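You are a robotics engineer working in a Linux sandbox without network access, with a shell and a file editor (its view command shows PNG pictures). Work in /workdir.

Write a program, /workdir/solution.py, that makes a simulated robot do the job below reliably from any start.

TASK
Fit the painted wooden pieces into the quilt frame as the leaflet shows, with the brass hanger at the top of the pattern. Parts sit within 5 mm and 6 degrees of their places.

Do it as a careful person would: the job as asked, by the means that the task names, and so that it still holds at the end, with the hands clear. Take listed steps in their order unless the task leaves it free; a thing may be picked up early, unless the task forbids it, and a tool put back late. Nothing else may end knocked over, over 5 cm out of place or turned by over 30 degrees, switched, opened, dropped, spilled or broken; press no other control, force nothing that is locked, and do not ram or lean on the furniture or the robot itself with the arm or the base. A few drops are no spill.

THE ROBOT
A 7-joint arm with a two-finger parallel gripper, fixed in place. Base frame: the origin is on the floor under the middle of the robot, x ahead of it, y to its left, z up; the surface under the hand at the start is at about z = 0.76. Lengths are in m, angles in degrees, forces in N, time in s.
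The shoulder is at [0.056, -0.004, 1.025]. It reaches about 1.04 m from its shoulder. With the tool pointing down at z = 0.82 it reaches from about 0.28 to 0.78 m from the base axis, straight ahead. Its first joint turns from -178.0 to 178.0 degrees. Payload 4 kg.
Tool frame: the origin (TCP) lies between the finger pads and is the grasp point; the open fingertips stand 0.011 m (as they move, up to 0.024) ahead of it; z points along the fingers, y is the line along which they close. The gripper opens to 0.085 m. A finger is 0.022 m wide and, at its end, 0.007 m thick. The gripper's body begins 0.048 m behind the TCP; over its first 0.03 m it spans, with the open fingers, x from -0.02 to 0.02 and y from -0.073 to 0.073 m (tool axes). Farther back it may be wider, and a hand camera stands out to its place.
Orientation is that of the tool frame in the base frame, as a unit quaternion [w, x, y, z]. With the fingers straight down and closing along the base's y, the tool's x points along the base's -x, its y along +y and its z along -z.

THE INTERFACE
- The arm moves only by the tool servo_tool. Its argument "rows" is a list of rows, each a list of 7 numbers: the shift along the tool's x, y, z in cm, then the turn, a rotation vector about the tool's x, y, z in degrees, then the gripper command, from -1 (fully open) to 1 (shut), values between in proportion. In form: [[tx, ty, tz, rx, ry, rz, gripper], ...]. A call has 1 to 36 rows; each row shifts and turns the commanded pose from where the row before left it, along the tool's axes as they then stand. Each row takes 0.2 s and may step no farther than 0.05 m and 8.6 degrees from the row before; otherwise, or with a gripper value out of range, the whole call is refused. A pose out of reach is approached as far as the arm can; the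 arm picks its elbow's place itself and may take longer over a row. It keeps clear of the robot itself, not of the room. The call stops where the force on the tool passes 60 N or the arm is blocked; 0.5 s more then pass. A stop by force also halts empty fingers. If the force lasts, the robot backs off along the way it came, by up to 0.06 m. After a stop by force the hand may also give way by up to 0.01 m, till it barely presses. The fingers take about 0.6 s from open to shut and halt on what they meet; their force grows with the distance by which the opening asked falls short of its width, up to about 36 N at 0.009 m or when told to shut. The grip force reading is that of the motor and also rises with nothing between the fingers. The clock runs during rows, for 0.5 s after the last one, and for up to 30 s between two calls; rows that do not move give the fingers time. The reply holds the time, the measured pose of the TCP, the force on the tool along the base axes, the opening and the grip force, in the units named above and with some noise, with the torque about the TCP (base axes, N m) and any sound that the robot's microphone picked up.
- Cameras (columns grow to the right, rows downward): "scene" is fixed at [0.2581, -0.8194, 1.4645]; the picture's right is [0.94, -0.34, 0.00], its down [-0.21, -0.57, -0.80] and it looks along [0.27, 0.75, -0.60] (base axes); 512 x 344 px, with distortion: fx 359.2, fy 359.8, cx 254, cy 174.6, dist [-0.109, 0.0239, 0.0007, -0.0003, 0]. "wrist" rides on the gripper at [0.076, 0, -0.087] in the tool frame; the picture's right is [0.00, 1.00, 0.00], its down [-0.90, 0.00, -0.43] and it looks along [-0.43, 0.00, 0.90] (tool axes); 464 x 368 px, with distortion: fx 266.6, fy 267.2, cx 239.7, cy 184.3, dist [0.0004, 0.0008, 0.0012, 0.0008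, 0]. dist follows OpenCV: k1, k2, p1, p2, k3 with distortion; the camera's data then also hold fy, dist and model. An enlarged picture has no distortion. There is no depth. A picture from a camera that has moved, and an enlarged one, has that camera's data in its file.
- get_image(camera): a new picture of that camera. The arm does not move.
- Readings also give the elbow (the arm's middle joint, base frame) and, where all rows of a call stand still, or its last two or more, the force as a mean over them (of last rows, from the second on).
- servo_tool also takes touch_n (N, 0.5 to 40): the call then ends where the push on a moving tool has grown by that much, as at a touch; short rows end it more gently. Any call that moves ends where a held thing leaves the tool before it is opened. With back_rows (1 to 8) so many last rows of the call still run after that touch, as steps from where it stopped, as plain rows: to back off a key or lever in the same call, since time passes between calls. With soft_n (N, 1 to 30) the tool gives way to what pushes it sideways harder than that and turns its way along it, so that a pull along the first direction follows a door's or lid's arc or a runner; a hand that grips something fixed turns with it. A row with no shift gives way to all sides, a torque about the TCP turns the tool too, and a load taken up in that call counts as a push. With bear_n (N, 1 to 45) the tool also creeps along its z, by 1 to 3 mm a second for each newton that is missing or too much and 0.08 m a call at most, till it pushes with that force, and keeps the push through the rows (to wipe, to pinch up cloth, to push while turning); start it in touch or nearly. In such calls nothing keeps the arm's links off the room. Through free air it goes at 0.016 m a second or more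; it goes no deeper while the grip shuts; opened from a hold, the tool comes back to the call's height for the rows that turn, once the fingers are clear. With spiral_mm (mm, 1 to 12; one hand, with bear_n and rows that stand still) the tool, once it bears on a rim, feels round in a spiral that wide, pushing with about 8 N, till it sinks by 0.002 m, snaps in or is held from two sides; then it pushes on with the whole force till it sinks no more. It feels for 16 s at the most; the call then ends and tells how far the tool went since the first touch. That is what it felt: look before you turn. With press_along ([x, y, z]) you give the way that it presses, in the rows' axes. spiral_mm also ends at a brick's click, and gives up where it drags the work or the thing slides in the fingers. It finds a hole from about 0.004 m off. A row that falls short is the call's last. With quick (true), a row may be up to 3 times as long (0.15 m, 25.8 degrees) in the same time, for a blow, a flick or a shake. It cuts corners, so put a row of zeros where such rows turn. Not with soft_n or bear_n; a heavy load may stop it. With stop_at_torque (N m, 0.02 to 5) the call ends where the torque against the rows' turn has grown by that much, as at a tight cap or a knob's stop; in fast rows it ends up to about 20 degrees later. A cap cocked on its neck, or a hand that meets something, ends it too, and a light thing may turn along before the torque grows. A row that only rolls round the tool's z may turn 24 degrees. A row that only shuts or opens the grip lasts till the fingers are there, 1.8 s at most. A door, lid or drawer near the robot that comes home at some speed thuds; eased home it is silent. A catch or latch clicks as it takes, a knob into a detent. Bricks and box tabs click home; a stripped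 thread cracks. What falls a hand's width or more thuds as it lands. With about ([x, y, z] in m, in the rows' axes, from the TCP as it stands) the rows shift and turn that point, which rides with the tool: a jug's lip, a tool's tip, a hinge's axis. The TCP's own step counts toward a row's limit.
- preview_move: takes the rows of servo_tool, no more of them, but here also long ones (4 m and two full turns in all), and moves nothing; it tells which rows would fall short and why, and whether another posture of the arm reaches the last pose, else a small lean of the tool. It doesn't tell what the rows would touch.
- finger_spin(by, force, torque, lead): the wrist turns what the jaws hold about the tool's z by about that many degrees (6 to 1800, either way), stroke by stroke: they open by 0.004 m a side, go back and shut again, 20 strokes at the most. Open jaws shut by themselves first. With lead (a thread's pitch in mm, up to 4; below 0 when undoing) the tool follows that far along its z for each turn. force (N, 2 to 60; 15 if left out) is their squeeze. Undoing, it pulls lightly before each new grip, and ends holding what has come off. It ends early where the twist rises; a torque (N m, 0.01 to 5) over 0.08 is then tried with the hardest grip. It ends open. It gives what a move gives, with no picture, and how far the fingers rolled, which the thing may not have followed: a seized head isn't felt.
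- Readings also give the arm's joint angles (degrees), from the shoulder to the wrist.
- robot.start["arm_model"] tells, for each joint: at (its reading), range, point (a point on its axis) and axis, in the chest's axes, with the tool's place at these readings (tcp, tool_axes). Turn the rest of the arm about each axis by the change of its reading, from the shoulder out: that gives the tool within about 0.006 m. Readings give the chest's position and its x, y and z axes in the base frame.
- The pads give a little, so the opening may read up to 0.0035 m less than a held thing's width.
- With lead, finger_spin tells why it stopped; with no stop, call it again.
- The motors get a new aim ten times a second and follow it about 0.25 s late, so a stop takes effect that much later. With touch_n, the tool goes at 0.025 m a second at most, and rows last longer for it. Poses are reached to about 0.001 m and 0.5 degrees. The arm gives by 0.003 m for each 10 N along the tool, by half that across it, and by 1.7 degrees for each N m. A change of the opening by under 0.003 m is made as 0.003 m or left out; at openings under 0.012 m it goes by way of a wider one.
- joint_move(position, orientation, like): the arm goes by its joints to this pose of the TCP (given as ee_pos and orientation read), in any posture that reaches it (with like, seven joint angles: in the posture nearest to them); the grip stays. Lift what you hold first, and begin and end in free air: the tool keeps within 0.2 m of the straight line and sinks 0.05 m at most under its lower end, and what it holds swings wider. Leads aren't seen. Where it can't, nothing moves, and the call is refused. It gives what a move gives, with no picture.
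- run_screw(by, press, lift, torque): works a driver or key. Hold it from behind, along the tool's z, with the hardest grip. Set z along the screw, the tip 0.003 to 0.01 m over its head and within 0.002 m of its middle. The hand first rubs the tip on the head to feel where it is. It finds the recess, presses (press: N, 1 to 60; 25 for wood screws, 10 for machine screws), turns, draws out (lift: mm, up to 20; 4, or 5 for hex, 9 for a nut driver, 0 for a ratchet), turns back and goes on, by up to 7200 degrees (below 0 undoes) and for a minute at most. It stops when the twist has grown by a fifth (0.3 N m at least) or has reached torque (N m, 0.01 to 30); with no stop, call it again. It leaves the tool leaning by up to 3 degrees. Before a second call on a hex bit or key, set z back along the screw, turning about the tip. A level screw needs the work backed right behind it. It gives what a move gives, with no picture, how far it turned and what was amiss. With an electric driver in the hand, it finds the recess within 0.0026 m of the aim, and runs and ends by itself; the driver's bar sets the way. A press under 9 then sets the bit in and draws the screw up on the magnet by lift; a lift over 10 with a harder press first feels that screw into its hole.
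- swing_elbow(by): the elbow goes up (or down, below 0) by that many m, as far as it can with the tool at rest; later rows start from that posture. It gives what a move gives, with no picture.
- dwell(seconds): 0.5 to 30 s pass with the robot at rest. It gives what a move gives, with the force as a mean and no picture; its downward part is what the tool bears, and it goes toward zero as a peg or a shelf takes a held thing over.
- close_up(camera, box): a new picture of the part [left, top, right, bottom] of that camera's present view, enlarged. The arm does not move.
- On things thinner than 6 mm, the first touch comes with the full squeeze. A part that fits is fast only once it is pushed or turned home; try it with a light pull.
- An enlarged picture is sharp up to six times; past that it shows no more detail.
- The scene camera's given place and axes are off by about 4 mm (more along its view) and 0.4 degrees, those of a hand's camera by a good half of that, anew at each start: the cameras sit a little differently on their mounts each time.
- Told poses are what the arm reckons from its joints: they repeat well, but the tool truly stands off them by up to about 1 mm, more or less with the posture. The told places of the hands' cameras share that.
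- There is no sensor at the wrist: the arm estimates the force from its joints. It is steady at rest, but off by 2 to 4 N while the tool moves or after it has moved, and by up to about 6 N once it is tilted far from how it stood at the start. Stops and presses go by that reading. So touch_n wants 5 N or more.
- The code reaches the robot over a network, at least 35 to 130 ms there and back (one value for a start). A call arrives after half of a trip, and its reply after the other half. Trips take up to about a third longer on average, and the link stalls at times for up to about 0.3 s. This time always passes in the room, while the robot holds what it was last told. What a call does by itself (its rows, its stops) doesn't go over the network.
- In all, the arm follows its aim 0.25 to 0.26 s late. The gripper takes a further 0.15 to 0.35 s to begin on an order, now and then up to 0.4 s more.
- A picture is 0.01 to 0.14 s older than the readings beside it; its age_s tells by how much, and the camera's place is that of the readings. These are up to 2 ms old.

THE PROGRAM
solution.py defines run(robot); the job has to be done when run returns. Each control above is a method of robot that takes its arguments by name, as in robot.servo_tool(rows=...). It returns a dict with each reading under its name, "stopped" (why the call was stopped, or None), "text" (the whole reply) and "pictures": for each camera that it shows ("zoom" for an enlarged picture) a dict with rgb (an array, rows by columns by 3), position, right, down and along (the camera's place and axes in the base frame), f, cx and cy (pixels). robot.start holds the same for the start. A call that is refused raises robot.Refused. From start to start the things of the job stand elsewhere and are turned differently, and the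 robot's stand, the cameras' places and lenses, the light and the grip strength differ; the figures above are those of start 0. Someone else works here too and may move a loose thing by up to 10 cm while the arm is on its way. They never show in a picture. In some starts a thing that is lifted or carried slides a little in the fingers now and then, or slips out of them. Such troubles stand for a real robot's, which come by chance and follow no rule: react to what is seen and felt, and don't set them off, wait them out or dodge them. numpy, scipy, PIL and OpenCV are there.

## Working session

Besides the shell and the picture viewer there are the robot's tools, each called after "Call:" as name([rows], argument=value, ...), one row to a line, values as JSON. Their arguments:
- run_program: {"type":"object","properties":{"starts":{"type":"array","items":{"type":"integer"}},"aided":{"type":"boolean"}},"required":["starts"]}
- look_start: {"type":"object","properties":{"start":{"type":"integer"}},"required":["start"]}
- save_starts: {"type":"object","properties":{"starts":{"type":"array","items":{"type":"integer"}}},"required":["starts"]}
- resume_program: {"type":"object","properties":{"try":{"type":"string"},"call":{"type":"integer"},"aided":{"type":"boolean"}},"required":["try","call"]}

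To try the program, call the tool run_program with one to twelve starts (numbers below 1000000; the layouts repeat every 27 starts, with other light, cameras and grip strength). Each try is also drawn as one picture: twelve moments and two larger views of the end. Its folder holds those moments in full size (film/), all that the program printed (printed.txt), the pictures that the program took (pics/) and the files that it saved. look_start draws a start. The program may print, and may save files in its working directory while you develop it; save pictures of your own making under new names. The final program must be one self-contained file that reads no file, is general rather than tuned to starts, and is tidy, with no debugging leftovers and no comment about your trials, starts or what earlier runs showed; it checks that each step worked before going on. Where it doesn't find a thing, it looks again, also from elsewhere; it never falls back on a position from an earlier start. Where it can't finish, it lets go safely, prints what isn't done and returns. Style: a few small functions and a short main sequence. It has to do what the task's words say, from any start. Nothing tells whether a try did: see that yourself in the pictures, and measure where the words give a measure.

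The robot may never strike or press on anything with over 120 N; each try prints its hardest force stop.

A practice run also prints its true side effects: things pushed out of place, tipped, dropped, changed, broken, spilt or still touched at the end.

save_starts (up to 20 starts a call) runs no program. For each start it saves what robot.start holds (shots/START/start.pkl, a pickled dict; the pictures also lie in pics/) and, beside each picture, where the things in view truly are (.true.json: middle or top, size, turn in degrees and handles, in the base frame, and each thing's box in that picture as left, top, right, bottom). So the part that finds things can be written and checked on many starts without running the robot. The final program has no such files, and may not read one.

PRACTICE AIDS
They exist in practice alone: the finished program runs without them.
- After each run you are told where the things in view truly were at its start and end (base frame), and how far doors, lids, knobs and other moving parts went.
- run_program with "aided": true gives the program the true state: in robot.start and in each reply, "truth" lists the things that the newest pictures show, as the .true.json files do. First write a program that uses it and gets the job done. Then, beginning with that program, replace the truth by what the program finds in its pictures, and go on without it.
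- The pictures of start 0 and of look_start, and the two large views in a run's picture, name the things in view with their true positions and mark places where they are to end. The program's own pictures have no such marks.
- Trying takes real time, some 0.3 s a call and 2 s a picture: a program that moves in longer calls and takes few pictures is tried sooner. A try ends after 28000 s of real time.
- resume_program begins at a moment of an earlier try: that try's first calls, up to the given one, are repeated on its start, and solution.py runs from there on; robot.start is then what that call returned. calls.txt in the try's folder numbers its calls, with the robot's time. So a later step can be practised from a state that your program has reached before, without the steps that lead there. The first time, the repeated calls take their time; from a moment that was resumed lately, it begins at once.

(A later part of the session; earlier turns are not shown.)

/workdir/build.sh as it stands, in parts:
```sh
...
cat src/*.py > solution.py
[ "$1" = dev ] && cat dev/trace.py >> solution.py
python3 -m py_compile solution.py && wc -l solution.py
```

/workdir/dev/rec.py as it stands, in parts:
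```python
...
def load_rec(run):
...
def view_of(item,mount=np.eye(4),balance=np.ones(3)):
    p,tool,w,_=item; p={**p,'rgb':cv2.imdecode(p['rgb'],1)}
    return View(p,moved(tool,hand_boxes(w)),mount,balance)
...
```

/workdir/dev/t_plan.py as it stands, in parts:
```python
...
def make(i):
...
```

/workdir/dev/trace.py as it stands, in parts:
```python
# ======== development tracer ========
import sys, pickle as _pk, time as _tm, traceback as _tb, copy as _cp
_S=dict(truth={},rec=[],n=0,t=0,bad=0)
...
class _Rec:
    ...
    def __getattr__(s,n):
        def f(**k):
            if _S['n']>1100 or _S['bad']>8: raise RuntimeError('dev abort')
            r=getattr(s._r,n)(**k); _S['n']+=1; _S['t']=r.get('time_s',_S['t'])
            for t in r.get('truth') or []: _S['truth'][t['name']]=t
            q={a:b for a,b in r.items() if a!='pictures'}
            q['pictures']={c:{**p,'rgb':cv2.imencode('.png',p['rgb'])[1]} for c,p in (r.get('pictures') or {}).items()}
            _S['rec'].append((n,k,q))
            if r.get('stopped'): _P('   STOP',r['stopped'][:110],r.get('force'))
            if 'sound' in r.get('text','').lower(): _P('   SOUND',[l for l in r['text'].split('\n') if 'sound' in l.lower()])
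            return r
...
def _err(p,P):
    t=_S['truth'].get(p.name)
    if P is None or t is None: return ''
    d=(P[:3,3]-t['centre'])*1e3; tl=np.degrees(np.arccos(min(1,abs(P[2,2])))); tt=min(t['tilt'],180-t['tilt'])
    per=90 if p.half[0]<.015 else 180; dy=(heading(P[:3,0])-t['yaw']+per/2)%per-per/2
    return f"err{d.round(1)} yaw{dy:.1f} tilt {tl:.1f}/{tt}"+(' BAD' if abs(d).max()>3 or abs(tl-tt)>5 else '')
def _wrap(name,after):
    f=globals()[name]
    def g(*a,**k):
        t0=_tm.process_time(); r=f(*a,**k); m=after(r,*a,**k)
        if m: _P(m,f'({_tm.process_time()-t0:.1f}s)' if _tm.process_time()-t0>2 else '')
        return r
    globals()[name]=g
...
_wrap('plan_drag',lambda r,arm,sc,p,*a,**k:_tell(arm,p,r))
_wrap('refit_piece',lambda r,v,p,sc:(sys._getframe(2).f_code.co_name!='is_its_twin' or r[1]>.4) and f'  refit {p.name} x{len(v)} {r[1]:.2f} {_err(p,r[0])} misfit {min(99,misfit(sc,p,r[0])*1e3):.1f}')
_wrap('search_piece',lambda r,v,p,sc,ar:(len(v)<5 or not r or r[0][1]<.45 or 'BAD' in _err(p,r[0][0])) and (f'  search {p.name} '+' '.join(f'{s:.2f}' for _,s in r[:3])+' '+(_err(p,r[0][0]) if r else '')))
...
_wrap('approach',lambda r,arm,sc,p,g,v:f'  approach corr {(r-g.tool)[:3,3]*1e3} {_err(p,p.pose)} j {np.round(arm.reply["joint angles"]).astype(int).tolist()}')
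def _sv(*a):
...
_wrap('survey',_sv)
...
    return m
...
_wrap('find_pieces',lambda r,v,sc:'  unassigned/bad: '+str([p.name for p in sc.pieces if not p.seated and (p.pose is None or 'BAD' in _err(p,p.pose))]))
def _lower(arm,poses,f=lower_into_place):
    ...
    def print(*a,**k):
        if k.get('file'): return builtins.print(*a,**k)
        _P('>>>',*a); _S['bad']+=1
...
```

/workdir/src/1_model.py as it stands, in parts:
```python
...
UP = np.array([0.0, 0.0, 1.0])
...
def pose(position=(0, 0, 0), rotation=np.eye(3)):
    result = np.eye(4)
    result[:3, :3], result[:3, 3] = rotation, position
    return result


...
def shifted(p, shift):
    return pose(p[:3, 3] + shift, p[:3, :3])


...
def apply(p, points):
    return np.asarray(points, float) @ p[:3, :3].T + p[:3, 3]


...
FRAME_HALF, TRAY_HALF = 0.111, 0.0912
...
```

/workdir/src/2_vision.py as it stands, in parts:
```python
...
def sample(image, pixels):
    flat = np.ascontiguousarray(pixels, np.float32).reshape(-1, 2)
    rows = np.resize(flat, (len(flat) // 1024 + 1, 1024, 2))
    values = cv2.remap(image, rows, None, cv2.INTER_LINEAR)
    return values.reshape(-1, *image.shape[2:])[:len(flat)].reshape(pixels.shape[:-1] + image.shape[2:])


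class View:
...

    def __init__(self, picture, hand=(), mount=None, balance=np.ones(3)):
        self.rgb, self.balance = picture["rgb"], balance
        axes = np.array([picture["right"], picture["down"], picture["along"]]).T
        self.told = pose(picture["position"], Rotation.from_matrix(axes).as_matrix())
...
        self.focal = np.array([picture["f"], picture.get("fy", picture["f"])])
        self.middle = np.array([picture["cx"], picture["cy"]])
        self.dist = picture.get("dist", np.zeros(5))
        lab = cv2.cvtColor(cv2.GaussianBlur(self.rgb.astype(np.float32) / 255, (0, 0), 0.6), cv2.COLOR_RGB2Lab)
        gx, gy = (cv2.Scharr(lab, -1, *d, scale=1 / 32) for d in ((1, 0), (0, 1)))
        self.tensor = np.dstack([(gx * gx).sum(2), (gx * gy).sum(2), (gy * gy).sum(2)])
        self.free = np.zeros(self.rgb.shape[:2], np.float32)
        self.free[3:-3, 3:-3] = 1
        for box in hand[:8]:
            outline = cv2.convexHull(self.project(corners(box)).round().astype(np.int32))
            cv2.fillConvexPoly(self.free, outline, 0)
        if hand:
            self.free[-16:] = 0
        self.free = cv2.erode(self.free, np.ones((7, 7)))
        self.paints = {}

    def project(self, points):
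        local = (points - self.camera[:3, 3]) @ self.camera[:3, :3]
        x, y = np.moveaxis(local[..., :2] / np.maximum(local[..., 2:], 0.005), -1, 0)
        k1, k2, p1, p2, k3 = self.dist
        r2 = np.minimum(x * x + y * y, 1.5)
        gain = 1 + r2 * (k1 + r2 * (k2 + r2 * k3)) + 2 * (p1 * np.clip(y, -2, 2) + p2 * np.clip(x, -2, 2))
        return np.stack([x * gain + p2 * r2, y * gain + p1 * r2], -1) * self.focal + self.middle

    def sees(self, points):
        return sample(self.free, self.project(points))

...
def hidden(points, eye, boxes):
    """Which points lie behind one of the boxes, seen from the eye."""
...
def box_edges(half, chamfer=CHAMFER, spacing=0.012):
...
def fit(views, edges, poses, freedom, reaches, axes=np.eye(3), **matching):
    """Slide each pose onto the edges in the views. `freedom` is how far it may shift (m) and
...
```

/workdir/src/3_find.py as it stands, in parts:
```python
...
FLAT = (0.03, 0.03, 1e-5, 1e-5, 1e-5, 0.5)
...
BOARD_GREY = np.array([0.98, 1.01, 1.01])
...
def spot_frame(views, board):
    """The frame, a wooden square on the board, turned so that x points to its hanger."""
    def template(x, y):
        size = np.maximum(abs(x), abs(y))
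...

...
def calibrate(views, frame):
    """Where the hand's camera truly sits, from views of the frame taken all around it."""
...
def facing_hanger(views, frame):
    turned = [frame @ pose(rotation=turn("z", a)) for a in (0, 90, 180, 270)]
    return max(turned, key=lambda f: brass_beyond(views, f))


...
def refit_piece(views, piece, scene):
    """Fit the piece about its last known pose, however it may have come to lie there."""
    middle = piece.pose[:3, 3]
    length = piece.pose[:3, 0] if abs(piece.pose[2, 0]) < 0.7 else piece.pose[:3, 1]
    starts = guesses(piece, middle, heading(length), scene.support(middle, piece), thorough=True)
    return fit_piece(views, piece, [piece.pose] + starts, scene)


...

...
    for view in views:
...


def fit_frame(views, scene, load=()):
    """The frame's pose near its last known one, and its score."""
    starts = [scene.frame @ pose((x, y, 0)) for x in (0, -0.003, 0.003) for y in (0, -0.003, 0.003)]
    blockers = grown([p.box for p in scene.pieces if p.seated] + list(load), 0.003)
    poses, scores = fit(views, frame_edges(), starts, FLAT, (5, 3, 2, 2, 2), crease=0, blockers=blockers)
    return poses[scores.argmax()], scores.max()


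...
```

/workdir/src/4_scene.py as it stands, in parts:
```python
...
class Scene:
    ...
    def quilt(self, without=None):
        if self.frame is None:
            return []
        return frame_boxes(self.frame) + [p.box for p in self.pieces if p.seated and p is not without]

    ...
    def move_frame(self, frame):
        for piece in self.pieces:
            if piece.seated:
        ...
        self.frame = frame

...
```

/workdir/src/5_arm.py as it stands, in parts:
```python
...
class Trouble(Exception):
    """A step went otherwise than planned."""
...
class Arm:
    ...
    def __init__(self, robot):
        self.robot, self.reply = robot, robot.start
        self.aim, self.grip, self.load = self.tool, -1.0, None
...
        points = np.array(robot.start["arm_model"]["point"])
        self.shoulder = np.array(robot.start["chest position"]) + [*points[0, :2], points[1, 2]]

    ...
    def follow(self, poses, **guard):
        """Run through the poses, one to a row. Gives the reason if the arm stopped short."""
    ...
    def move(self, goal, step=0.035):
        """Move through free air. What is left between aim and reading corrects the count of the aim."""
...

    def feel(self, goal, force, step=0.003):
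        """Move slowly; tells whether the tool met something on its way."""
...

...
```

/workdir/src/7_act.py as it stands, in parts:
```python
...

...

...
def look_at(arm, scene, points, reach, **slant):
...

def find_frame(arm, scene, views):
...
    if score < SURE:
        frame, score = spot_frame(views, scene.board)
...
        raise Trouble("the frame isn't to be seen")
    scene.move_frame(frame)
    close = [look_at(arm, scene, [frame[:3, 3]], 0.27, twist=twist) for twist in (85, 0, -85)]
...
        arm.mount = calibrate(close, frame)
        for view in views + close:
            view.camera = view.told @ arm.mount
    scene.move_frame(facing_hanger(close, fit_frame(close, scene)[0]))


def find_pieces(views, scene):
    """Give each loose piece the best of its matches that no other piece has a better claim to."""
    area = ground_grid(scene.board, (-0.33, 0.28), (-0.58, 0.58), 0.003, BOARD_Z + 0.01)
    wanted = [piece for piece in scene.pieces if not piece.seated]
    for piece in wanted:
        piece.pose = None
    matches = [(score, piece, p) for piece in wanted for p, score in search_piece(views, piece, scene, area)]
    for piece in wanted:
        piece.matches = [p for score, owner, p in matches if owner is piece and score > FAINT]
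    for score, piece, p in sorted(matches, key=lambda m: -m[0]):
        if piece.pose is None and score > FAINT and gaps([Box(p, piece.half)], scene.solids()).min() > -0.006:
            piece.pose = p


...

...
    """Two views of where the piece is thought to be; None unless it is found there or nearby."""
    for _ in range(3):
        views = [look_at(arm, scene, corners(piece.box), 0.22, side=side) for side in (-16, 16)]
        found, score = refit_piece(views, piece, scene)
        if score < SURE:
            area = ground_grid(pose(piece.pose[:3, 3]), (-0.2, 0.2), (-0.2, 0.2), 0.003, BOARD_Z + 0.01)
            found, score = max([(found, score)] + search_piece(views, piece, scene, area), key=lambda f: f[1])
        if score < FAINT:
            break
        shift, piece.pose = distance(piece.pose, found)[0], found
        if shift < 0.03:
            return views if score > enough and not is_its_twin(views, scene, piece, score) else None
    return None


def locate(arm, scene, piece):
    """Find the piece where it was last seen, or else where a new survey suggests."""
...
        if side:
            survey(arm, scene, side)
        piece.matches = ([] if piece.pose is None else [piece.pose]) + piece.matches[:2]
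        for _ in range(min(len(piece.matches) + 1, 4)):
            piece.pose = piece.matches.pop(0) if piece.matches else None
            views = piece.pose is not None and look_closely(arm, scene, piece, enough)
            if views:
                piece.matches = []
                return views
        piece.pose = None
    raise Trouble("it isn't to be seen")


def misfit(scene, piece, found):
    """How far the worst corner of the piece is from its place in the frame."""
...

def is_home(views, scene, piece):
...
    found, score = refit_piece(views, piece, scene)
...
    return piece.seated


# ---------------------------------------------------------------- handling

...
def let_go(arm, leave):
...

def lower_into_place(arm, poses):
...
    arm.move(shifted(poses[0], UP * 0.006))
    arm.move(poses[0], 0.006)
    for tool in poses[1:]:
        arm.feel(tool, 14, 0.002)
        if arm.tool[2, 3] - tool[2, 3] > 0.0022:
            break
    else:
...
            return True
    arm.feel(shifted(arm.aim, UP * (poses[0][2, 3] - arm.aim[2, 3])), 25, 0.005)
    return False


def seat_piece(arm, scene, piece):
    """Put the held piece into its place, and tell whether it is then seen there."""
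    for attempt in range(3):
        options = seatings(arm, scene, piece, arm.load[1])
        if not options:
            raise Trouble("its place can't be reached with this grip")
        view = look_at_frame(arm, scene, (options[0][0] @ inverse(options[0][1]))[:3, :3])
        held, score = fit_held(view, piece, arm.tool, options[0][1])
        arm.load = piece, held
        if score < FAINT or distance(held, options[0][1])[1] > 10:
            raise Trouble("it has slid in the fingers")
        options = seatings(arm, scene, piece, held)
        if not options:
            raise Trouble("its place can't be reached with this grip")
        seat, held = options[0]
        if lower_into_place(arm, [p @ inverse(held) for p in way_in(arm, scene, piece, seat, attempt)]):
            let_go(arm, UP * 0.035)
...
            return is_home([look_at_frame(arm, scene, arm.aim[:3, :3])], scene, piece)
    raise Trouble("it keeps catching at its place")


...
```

```bash
cd /workdir; wc -l runs/014_start0/out.txt && head -120 runs/014_start0/out.txt | cut -c1-200
```

```text
141 runs/014_start0/out.txt
[ 19   31s]   balance [1.022, 1.002, 0.976] 
[ 25   43s]   mount [ 0.8  0.5 -0.9] [ 0.  0. -0.] 
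[ 25   43s]   frame 0.64 moved [-0.1 -0.8] 0.01 
[ 25   43s]   leaflet [281.8 140.9 120.5] err [ 1.7  0.3 -0.5] 
[ 25   43s]   search long teal strip 0.38 0.18 0.16 err[0.1 0.1 0.5] yaw0.4 tilt 0.0/0 
[ 25   43s]   unassigned/bad: [] (13.2s)
[ 29   63s]   refit long brown strip x2 0.52 err[ 0.8 -0.5 -0. ] yaw0.2 tilt 0.0/0 misfit 77.9 
[ 29   63s]   refit short brown strip x2 0.33 err[-122.9  540.6   -0. ] yaw-89.8 tilt 0.0/0 BAD misfit 99.0 
[ 29   63s] PLAN long brown strip: seat w26 lean0 mis0 tw-36 
[ 34   69s]   approach corr [ 0.   0.1 -0. ] err[ 0.8 -0.4 -0. ] yaw0.2 tilt 0.0/0 j [30, 53, -2, 62, 2, 65, -37] 
[ 40   78s]   frame 0.78 moved [-0.1 -0.1] 0.02 
[ 40   78s]   held 0.75 change [0.1 0.1 2.6] [ 0.  -0.1 -0.1] err[ 0.3 -0.6 -1.5] yaw0.3 tilt 0.2/0 
[ 47   86s]   insert True [-0.4  0.3 -0.2]F1 [ 1.4 -0.4 -0.2]F3 [ 1.1  0.1 -0.3]F3 [ 0.8 -0.1  0.3]F3 [0.7 1.  0.2]F4
[ 53   92s]   frame 0.34 moved [-0.   0.2] 0.02 
[ 53   92s]   refit long brown strip x1 0.20 err[ 2.1 -2.7  7.5] yaw-0.2 tilt 3.2/0 BAD misfit 11.7 
[ 58   98s]   refit long brown strip x2 0.20 err[ 2.2 -0.1  3.5] yaw0.1 tilt 13.1/0 BAD misfit 8.3 
[ 58   98s]   search long brown strip 0.28 0.22 0.14 err[ 157.7 -146.4  -23.1] yaw-87.5 tilt 90.0/0 BAD 
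[ 62  103s]   refit long brown strip x2 0.15 err[ 152.8 -178.5  -16.3] yaw89.9 tilt 78.0/0 BAD misfit 99.0 
[ 62  103s]   search long brown strip 0.20 0.16 0.15 err[167.8 -52.5 -29. ] yaw90.0 tilt 0.0/0 BAD 
[ 66  108s]   refit long brown strip x2 0.21 err[171.7 -44.5 -29. ] yaw-87.2 tilt 0.0/0 BAD misfit 99.0 
[ 66  108s]   search long brown strip 0.21 0.20 0.20 err[172.5 -19.4 -29. ] yaw-87.3 tilt 0.0/0 BAD 
[ 82  130s]   balance [1.025, 1.002, 0.974] 
[ 88  142s]   mount [ 1.   0.5 -1. ] [0. 0. 0.] 
[ 88  142s]   frame 0.34 moved [-0.2  0.2] 0.13 
[ 88  142s]   leaflet [281.7 142.8 120.5] err [ 2.   2.8 -0.5] 
[ 88  142s]   search long brown strip 0.36 0.20 0.19 err[  89.5 -478.6  -18.2] yaw-89.7 tilt 0.3/0 BAD 
[ 88  142s]   unassigned/bad: ['long brown strip'] (12.1s)
[ 92  161s]   refit long brown strip x2 0.23 err[172.3 -40.1 -29. ] yaw-87.1 tilt 0.0/0 BAD misfit 99.0 
[ 92  161s]   search long brown strip 0.23 0.23 0.22 err[ 169.4 -114.8  -29. ] yaw-87.1 tilt 0.0/0 BAD 
[ 96  166s]   refit long brown strip x2 0.22 err[ 169.7 -108.7  -29. ] yaw-87.2 tilt 0.0/0 BAD misfit 99.0 
[ 96  166s]   search long brown strip 0.23 0.23 0.22 err[172.8 -22.3 -29. ] yaw-87.1 tilt 0.0/0 BAD 
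[100  171s]   refit long brown strip x2 0.18 err[172.6 -32.  -29. ] yaw-87.3 tilt 0.0/0 BAD misfit 99.0 
[100  171s]   search long brown strip 0.18 0.18 0.18 err[170.8 -77.6 -23.5] yaw-87.1 tilt 14.5/0 BAD 
[104  177s]   refit long brown strip x2 0.00 err[  89.2 -479.3  -17. ] yaw-89.8 tilt 0.0/0 BAD misfit 99.0 
[104  177s]   search long brown strip 0.17 0.14 0.06 err[ 134.3 -358.6  -23.2] yaw-89.8 tilt 90.0/0 BAD 
[108  181s]   refit long brown strip x2 0.20 err[ 136.8 -351.   -23.2] yaw-89.8 tilt 90.0/0 BAD misfit 99.0 
[108  181s]   search long brown strip 0.20 0.19 0.07 err[ 136.8 -351.   -23.2] yaw-89.8 tilt 90.0/0 BAD 
[112  187s]   refit long brown strip x2 0.21 err[172.4 -38.8 -29. ] yaw-87.2 tilt 0.0/0 BAD misfit 99.0 
[112  187s]   search long brown strip 0.21 0.21 0.19 err[173.1 -17.4 -29. ] yaw-87.3 tilt 0.0/0 BAD 
[128  207s]   balance [1.023, 1.002, 0.976] 
[134  220s]   mount [ 1.1  0.5 -1.1] [0. 0. 0.] 
[134  220s]   frame 0.34 moved [0.1 0. ] 0.06 
[134  220s]   leaflet [282.1 139.3 120.5] err [ 1.7 -1.6 -0.5] 
[134  220s]   search long brown strip 0.29 0.29 0.20 err[  89. -479.  -17.] yaw-89.9 tilt 0.0/0 BAD 
[134  220s]   search short blue strip 0.44 0.35 0.32 err[-0.3 -1.  -0.1] yaw-0.1 tilt 90.0/90 
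[134  220s]   unassigned/bad: ['long brown strip'] (11.8s)
[138  238s]   refit long brown strip x2 0.20 err[166.8 -96.1  -7.6] yaw-88.1 tilt 18.0/0 BAD misfit 99.0 
[138  238s]   search long brown strip 0.24 0.19 0.18 err[169.2 -33.1 -29. ] yaw-89.7 tilt 0.0/0 BAD 
[142  243s]   refit long brown strip x2 0.20 err[172.4 -37.5 -29. ] yaw-87.2 tilt 0.0/0 BAD misfit 99.0 
[142  243s]   search long brown strip 0.19 0.19 0.19 err[171.  -51.4 -17.7] yaw-88.0 tilt 12.3/0 BAD 
[146  249s]   refit long brown strip x2 0.00 err[  89.2 -479.8  -17. ] yaw-89.8 tilt 0.0/0 BAD misfit 99.0 
[146  249s]   search long brown strip 0.16 0.14 0.06 err[ -17.  -640.7  -13.2] yaw-0.1 tilt 77.8/0 BAD 
[150  254s]   refit long brown strip x2 0.16 err[ -24.1 -648.2  -23.4] yaw0.1 tilt 17.9/0 BAD misfit 99.0 
[150  254s]   search long brown strip 0.24 0.10 0.02 err[-200.4 -542.2  -15.6] yaw89.2 tilt 51.2/0 BAD 
[154  259s]   refit long brown strip x2 0.17 err[-196.8 -526.   -23.2] yaw-89.7 tilt 90.0/0 BAD misfit 99.0 
[154  259s]   search long brown strip 0.21 0.20 0.11 err[-189.4 -439.7  -23.2] yaw-89.8 tilt 90.0/0 BAD 
[158  265s]   refit long brown strip x2 0.00 err[  89.1 -479.7  -17. ] yaw-89.9 tilt 0.0/0 BAD misfit 99.0 
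[158  265s]   search long brown strip 0.17 0.14 0.05 err[ -16.8 -641.6  -21.2] yaw1.3 tilt 44.7/0 BAD 
[162  270s]   refit long brown strip x2 0.16 err[ -23.9 -648.1  -23.3] yaw0.2 tilt 18.2/0 BAD misfit 99.0 
[162  270s]   search long brown strip 0.26 0.16 0.13 err[-200.1 -537.9  -15.6] yaw89.1 tilt 53.4/0 BAD 
[166  275s]   refit long brown strip x2 0.18 err[-196.6 -524.1  -23.2] yaw-89.7 tilt 90.0/0 BAD misfit 99.0 
[166  275s]   search long brown strip 0.21 0.20 0.11 err[-188.6 -428.3  -23.2] yaw-89.7 tilt 90.0/0 BAD 
[166  275s] >>> long brown strip: it isn't to be seen
[182  294s]   balance [1.025, 1.002, 0.973] 
[188  306s]   mount [ 1.   0.5 -1.1] [ 0.  0. -0.] 
[188  306s]   frame 0.36 moved [-0.2  0.8] 0.13 
[188  306s]   leaflet [281.7 142.7 120.5] err [ 2.1  3.  -0.5] 
[188  306s]   search long brown strip 0.36 0.21 0.20 err[  89.6 -478.7  -17.7] yaw-89.8 tilt 0.2/0 BAD 
[188  306s]   unassigned/bad: ['long brown strip'] (12.1s)
[192  325s]   refit long brown strip x2 0.13 err[-106.  -87.    6.] yaw-89.8 tilt 0.0/0 BAD misfit 99.0 
[192  325s]   search long brown strip 0.15 0.13 0.11 err[ -34.8 -175.    11.8] yaw0.2 tilt 90.0/0 BAD 
[196  330s]   refit long brown strip x2 0.11 err[ -36.6 -171.5   11.8] yaw0.2 tilt 90.0/0 BAD misfit 99.0 
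[196  330s]   search long brown strip 0.16 0.14 0.14 err[-14.5  12.1  -0. ] yaw0.6 tilt 0.0/0 BAD 
[200  336s]   refit long brown strip x2 0.07 err[-10.8  13.6   6. ] yaw10.8 tilt 0.0/0 BAD misfit 33.5 
[200  336s]   search long brown strip 0.17 0.12 0.11 err[ 88.6 -75.   11.8] yaw-89.9 tilt 90.0/0 BAD 
[204  342s]   refit long brown strip x2 0.00 err[  89.3 -479.5  -17. ] yaw-89.9 tilt 0.0/0 BAD misfit 99.0 
[204  342s]   search long brown strip 0.16 0.13 0.05 err[ -16.9 -641.7  -21.3] yaw0.3 tilt 44.7/0 BAD 
[208  347s]   refit long brown strip x2 0.17 err[ -24.4 -647.5  -29. ] yaw0.2 tilt 0.0/0 BAD misfit 99.0 
[208  347s]   search long brown strip 0.27 0.12 0.02 err[-200.3 -542.1  -15.7] yaw89.3 tilt 52.5/0 BAD 
[212  352s]   refit long brown strip x2 0.18 err[-196.7 -526.7  -23.2] yaw-89.7 tilt 90.0/0 BAD misfit 99.0 
[212  352s]   search long brown strip 0.24 0.21 0.21 err[-186.5 -349.9  -19.2] yaw-89.9 tilt 8.2/0 BAD 
[217  360s]   refit long brown strip x2 0.14 err[-106.   -87.4    6. ] yaw-89.9 tilt 0.0/0 BAD misfit 99.0 
[217  360s]   search long brown strip 0.15 0.14 0.11 err[ -34.9 -175.3   11.8] yaw0.3 tilt 90.0/0 BAD 
[233  380s]   balance [1.022, 1.002, 0.976] 
[239  393s]   mount [ 1.1  0.4 -1.1] [ 0.  0. -0.] 
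[239  393s]   frame 0.33 moved [ 0.2 -0.1] 0.08 
[239  393s]   leaflet [282.  139.  120.5] err [ 1.4 -1.9 -0.5] 
[239  393s]   search long brown strip 0.32 0.32 0.17 err[  89.  -478.8  -17. ] yaw-89.9 tilt 0.0/0 BAD 
[239  393s]   search long teal strip 0.44 0.23 0.22 err[-0.2 -0.1  0.5] yaw0.3 tilt 0.0/0 
[239  393s]   unassigned/bad: ['long brown strip'] (12.8s)
[243  412s]   refit long brown strip x2 0.20 err[172.  -41.3 -29. ] yaw-87.2 tilt 0.0/0 BAD misfit 99.0 
[243  412s]   search long brown strip 0.20 0.19 0.19 err[172.4 -29.8 -29. ] yaw-87.2 tilt 0.0/0 BAD 
[247  418s]   refit long brown strip x2 0.00 err[  88.3 -481.1  -22. ] yaw-89.8 tilt 0.9/0 BAD misfit 99.0 
[247  418s]   search long brown strip 0.16 0.14 0.06 err[ -16.9 -635.4  -15.1] yaw4.9 tilt 45.3/0 BAD 
[251  424s]   refit long brown strip x2 0.15 err[ -17.  -644.6  -21.8] yaw0.2 tilt 82.5/0 BAD misfit 99.0 
[251  424s]   search long brown strip 0.26 0.20 0.06 err[-201.5 -539.1  -17.3] yaw89.1 tilt 51.2/0 BAD 
[255  428s]   refit long brown strip x2 0.18 err[-197.4 -531.4  -23.2] yaw-89.8 tilt 90.0/0 BAD misfit 99.0 
[255  428s]   search long brown strip 0.21 0.19 0.11 err[-190.1 -446.3  -23.2] yaw-89.8 tilt 90.0/0 BAD 
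[259  434s]   refit long brown strip x2 0.00 err[  89.1 -479.7  -17. ] yaw-89.8 tilt 0.0/0 BAD misfit 99.0 
[259  434s]   search long brown strip 0.14 0.11 0.06 err[ 115.6 -583.9  -23.1] yaw-89.6 tilt 90.0/0 BAD 
[259  434s] >>> long brown strip: it isn't to be seen
[277  456s]   balance [1.024, 1.002, 0.974] 
[283  469s]   mount [ 1.1  0.4 -1. ] [ 0.  0. -0.] 
[283  469s]   frame 0.35 moved [-0.2  0. ] 0.12 
[283  469s]   leaflet [281.7 141.  120.5] err [ 1.6  0.1 -0.5] 
[283  469s]   search long brown strip 0.31 0.26 0.24 err[  88.9 -479.4  -17. ] yaw90.0 tilt 0.0/0 BAD 
[283  469s]   unassigned/bad: ['long brown strip'] (12.5s)
[283  469s] CRASH Traceback (most recent call last):
  File "solution.py", line 1455, in run
    try: _run(_Rec(robot))
         ~~~~^^^^^^^^^^^^^
  File "solution.py", line 1378, in run
    if not put_in(arm, scene, piece):
           ~~~~~~^^^^^^^^^^^^^^^^^^^
  File "solution.py", line 1360, in put_in
    advance(arm, scene, piece)
    ~~~~~~~^^^^^^^^^^^^^^^^^^^
  File "solution.py", line 1341, in advance
    views = locate(arm, scene, piece)
  File "solution.py", line 1164, in locate
```

```bash
cd /workdir
python3 - <<'E'
p='src/7_act.py'; s=open(p).read()
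s=s.replace("FAINT, FOUND, SURE = 0.15, 0.3, 0.5","FAINT, FOUND, SURE = 0.2, 0.3, 0.42")
old=s[s.index('def find_frame('):s.index('def find_pieces(')]
new='''def find_frame(arm, scene, views):
    """Find the frame in these views and look at it from three sides."""
    frame, score = fit_frame(views, scene) if scene.frame is not None else (None, 0)
    if score < SURE:
        frame, score = spot_frame(views, scene.board)
    if score < FAINT / 2:
        raise Trouble("the frame isn't to be seen")
    scene.move_frame(frame)
    close = [look_at(arm, scene, [frame[:3, 3]], 0.27, twist=twist) for twist in (85, 0, -85)]
    if arm.mount is None:
        arm.mount = calibrate(close, frame)
        for view in views + close:
            view.camera = view.told @ arm.mount
    scene.move_frame(facing_hanger(close, fit_frame(close, scene)[0]))


'''
s=s.replace(old,new)
s=s.replace("if owner is piece and score > FAINT / 2]","if owner is piece and score > FAINT]")
s=s.replace("def look_closely(arm, scene, piece):","def look_closely(arm, scene, piece, enough):")
s=s.replace("return views if score > FOUND and not","return views if score > enough and not")
s=s.replace('''    for side in (None, 14, -14):
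        if side:''','''    for side, enough in ((None, 0.38), (14, 0.33), (-14, 0.28)):
        if side:''')
s=s.replace("and look_closely(arm, scene, piece)","and look_closely(arm, scene, piece, enough)")
old=s[s.index('def is_home('):s.index('# ---------------------------------------------------------------- handling')]
new='''def is_home(views, scene, piece):
    """Whether its paint shows at its place, with no clearly better fit elsewhere. If so, it is seated."""
    piece.pose, piece.seated = scene.frame @ piece.place, False
    found, score = refit_piece(views, piece, scene)
    _, (at_home,) = fit(views, box_edges(piece.half), [piece.pose], np.array(FLAT) / 100, (3, 2, 2),
                        colour=piece.colour, blockers=scene.quilt())
    astray = misfit(scene, piece, found) > 0.0035 and score > max(FOUND, 1.3 * at_home)
    piece.seated = not astray and at_home > FAINT / 2 and painted(views, piece, scene.quilt()) > 0.6
    piece.pose = piece.pose if piece.seated else found
    return piece.seated


'''
s=s.replace(old,new)
s=s.replace('''            let_go(arm, UP * 0.035)
            return is_home''','''            let_go(arm, UP * 0.035)
            piece.seated = True
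            return is_home''')
old=s[s.index('def lower_into_place('):s.index('def seat_piece(')]
new='''def lower_into_place(arm, poses):
    """Take the tool through the poses by feel and touch down. If the piece catches, lift it out again."""
    arm.move(shifted(poses[0], UP * 0.006))
    arm.move(poses[0], 0.006)
    for tool in poses[1:]:
        arm.feel(tool, 14, 0.002)
        if arm.tool[2, 3] - tool[2, 3] > 0.0022:
            break
    else:
        arm.feel(shifted(tool, -UP * 0.003), 7, 0.001)
        if arm.tool[2, 3] - tool[2, 3] < 0.0015:
            arm.follow([shifted(arm.aim, UP * (arm.tool[2, 3] + 0.0005 - arm.aim[2, 3]))])
            return True
    arm.feel(shifted(arm.aim, UP * (poses[0][2, 3] - arm.aim[2, 3])), 25, 0.005)
    return False


'''
s=s.replace(old,new)
open(p,'w').write(s)

p='src/3_find.py'; s=open(p).read()
s=s.replace("return np.where(size < FRAME_HALF, 1, -2 * (size < FRAME_HALF + 0.02))","return np.select([size < TRAY_HALF, size < FRAME_HALF, size < FRAME_HALF + 0.02], [0.2, 1, -1])")
s=s.replace('''def fit_frame(''','''def painted(views, piece, blockers):
    """The share of the upright piece's top that shows its paint."""
    grid = itertools.product(np.linspace(-0.85, 0.85, 15), (-0.6, 0, 0.6), [1])
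    points, paint, seen = apply(piece.pose, np.array(list(grid)) * piece.half), 0, 1
    for view in views:
        visible = view.sees(points) * ~hidden(points, view.camera[:3, 3], blockers)
        paint += visible @ sample(view.paint(piece.colour)[..., 0], view.project(points))
        seen += visible.sum()
    return paint / seen


def fit_frame(''')
open(p,'w').write(s)
p='src/5_arm.py'; s=open(p).read()
s=s.replace("self.mount, self.balance = np.eye(4), np.ones(3)","self.mount, self.balance = None, np.ones(3)")
open(p,'w').write(s)
p='src/2_vision.py'; s=open(p).read()
s=s.replace("hand=(), mount=np.eye(4), balance","hand=(), mount=None, balance")
s=s.replace("self.camera = self.told @ mount\n","self.camera = self.told if mount is None else self.told @ mount\n")
open(p,'w').write(s)
p='dev/trace.py'; s=open(p).read()
s=s.replace("_wrap('find_pieces',","""def _home(r,v,sc,p):
    h=sc.frame@p.place; keep=p.pose; p.pose=h; q=sc.quilt(p)
    m=f"  HOME {p.name} {r} at_home {fit(v, box_edges(p.half), [h], np.array(FLAT) / 100, (3, 2, 2), colour=p.colour, blockers=q)[1][0]:.2f} paint {painted(v,p,q):.2f} {_err(p,h)}"; p.pose=keep
    if not r: _S['bad']+=3
    return m
_wrap('is_home',_home)
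_wrap('find_pieces',""")
s=s.replace("def _sv(*a):\n    _S['bad']+=1","def _sv(*a):\n    _S['bad']+=2")
s=s.replace("_S['bad']>7","_S['bad']>8")
s=s.replace("""_wrap('refit_piece',lambda r,v,p,sc:f'""","""_wrap('refit_piece',lambda r,v,p,sc:(sys._getframe(2).f_code.co_name!='is_its_twin' or r[1]>.4) and f'""")
s=s.replace("import pickle as _pk,","import sys, pickle as _pk,")
open(p,'w').write(s)
E
./build.sh dev
cat > /tmp/a.py <<'E'
import sys; sys.path.insert(0,'/workdir/dev')
from rec import *
from t_plan import make
start,rec,P=load_rec('014')
mount=pose([.0009,.0005,-.001]); bal=np.array([1.023,1.002,.976])/BOARD_GREY
arm,sc=make(0); p=sc.pieces[0]
V=lambda *I:[view_of(P[i],mount,bal) for i in I]
print(spot_frame(V(3,5,7,9,12,15,17,19),sc.board)[1])
sc.frame=fit_frame(V(21,23,25),sc)[0]
for i in (40,53):
    print(is_home(V(i),sc,p)); p.pose=sc.frame@p.place; print(painted(V(i),p,sc.quilt(p)),fit(V(i), box_edges(p.half), [p.pose], np.array(FLAT) / 100, (3, 2, 2), colour=p.colour, blockers=sc.quilt(p))[1])
E
python3 /tmp/a.py; tail -3 runs/014_start0/calls.txt; sed -n 48,58p runs/014_start0/calls.txt | cut -c1-100
```

```text
1487 solution.py
0.6530328003935131
False
0.31255794 [0.02]
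True
0.9742143 [0.18]
281 465.3 s get_image
282 468.7 s servo_tool
283 468.8 s get_image
48 87.4 s servo_tool
49 88.6 s servo_tool
50 89.7 s servo_tool
51 90.8 s servo_tool
52 92.2 s servo_tool
53 92.2 s get_image
54 94.6 s servo_tool
55 96.3 s servo_tool
56 96.4 s get_image
57 98.3 s servo_tool
58 98.3 s get_image
```

Call:
run_program(starts=[0], aided=true)

```text
start 0: the program ran to its end; ended at 1062 s after 742 calls; force stops 0; side effects: none; picture: runs/015_start0/film.png
truly, at the start (base frame, m): red center block middle [0.694, -0.437, 0.773], turned -9.0 degrees; short yellow strip middle [0.734, 0.306, 0.787], turned -5.0 degrees; long yellow strip middle [0.557, -0.154, 0.787], turned 143.0 degrees; short teal strip middle [0.444, 0.404, 0.775], turned -76.0 degrees; long teal strip middle [0.643, -0.328, 0.787], turned -90.0 degrees; short orange strip middle [0.48, -0.168, 0.782], turned -95.0 degrees; long orange strip middle [0.454, -0.375, 0.782], turned -131.0 degrees; short blue strip middle [0.398, -0.245, 0.773], turned 83.0 degrees; long blue strip middle [0.652, -0.207, 0.782], turned -95.0 degrees; short cream strip middle [0.589, -0.259, 0.779], turned -95.0 degrees; long cream strip middle [0.674, 0.362, 0.779], turned -5.0 degrees; short brown strip middle [0.705, -0.222, 0.779], turned -95.0 degrees; long brown strip middle [0.594, 0.318, 0.779], turned -5.0 degrees; grey project board middle [0.601, -0.004, 0.766], turned -95.0 degrees; quilt frame middle [0.624, 0.165, 0.783], turned -95.0 degrees
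truly, at the end (base frame, m): red center block middle [0.606, 0.166, 0.809], turned -5.0 degrees; short yellow strip middle [0.633, 0.164, 0.804], turned 85.0 degrees; long yellow strip middle [0.616, 0.139, 0.804], turned 175.0 degrees; short teal strip middle [0.579, 0.157, 0.804], turned -95.0 degrees; long teal strip middle [0.608, 0.194, 0.804], turned -5.0 degrees; short orange strip middle [0.659, 0.162, 0.799], turned 85.0 degrees; long orange strip middle [0.614, 0.113, 0.799], turned -5.0 degrees; short blue strip middle [0.553, 0.158, 0.799], turned -95.0 degrees; long blue strip middle [0.611, 0.219, 0.799], turned -5.0 degrees; short cream strip middle [0.685, 0.159, 0.796], turned 85.0 degrees; long cream strip middle [0.612, 0.087, 0.796], turned -5.0 degrees; short brown strip middle [0.527, 0.161, 0.796], turned 85.0 degrees; long brown strip middle [0.613, 0.245, 0.796], turned -5.0 degrees; quilt frame middle [0.624, 0.165, 0.783], turned -95.0 degrees; grey project board middle [0.601, -0.004, 0.766], turned -95.0 degrees; leaflet middle [0.892, 0.112, 0.893], turned -92.0 degrees
truly, parts that move: coin tube rack slides from 0 (shut) to 40 (open) mm: -0 at the start, -0 to -0 on the way, 0 at the end; stapler arm turns from 0 (shut) to 12 (open) degrees: -0 at the start, -0 to -0 on the way, -0 at the end; coin sorter crank turns from 0 (shut) to 360 (open) degrees: -0 at the start, -0 to -0 on the way, 0 at the end
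```

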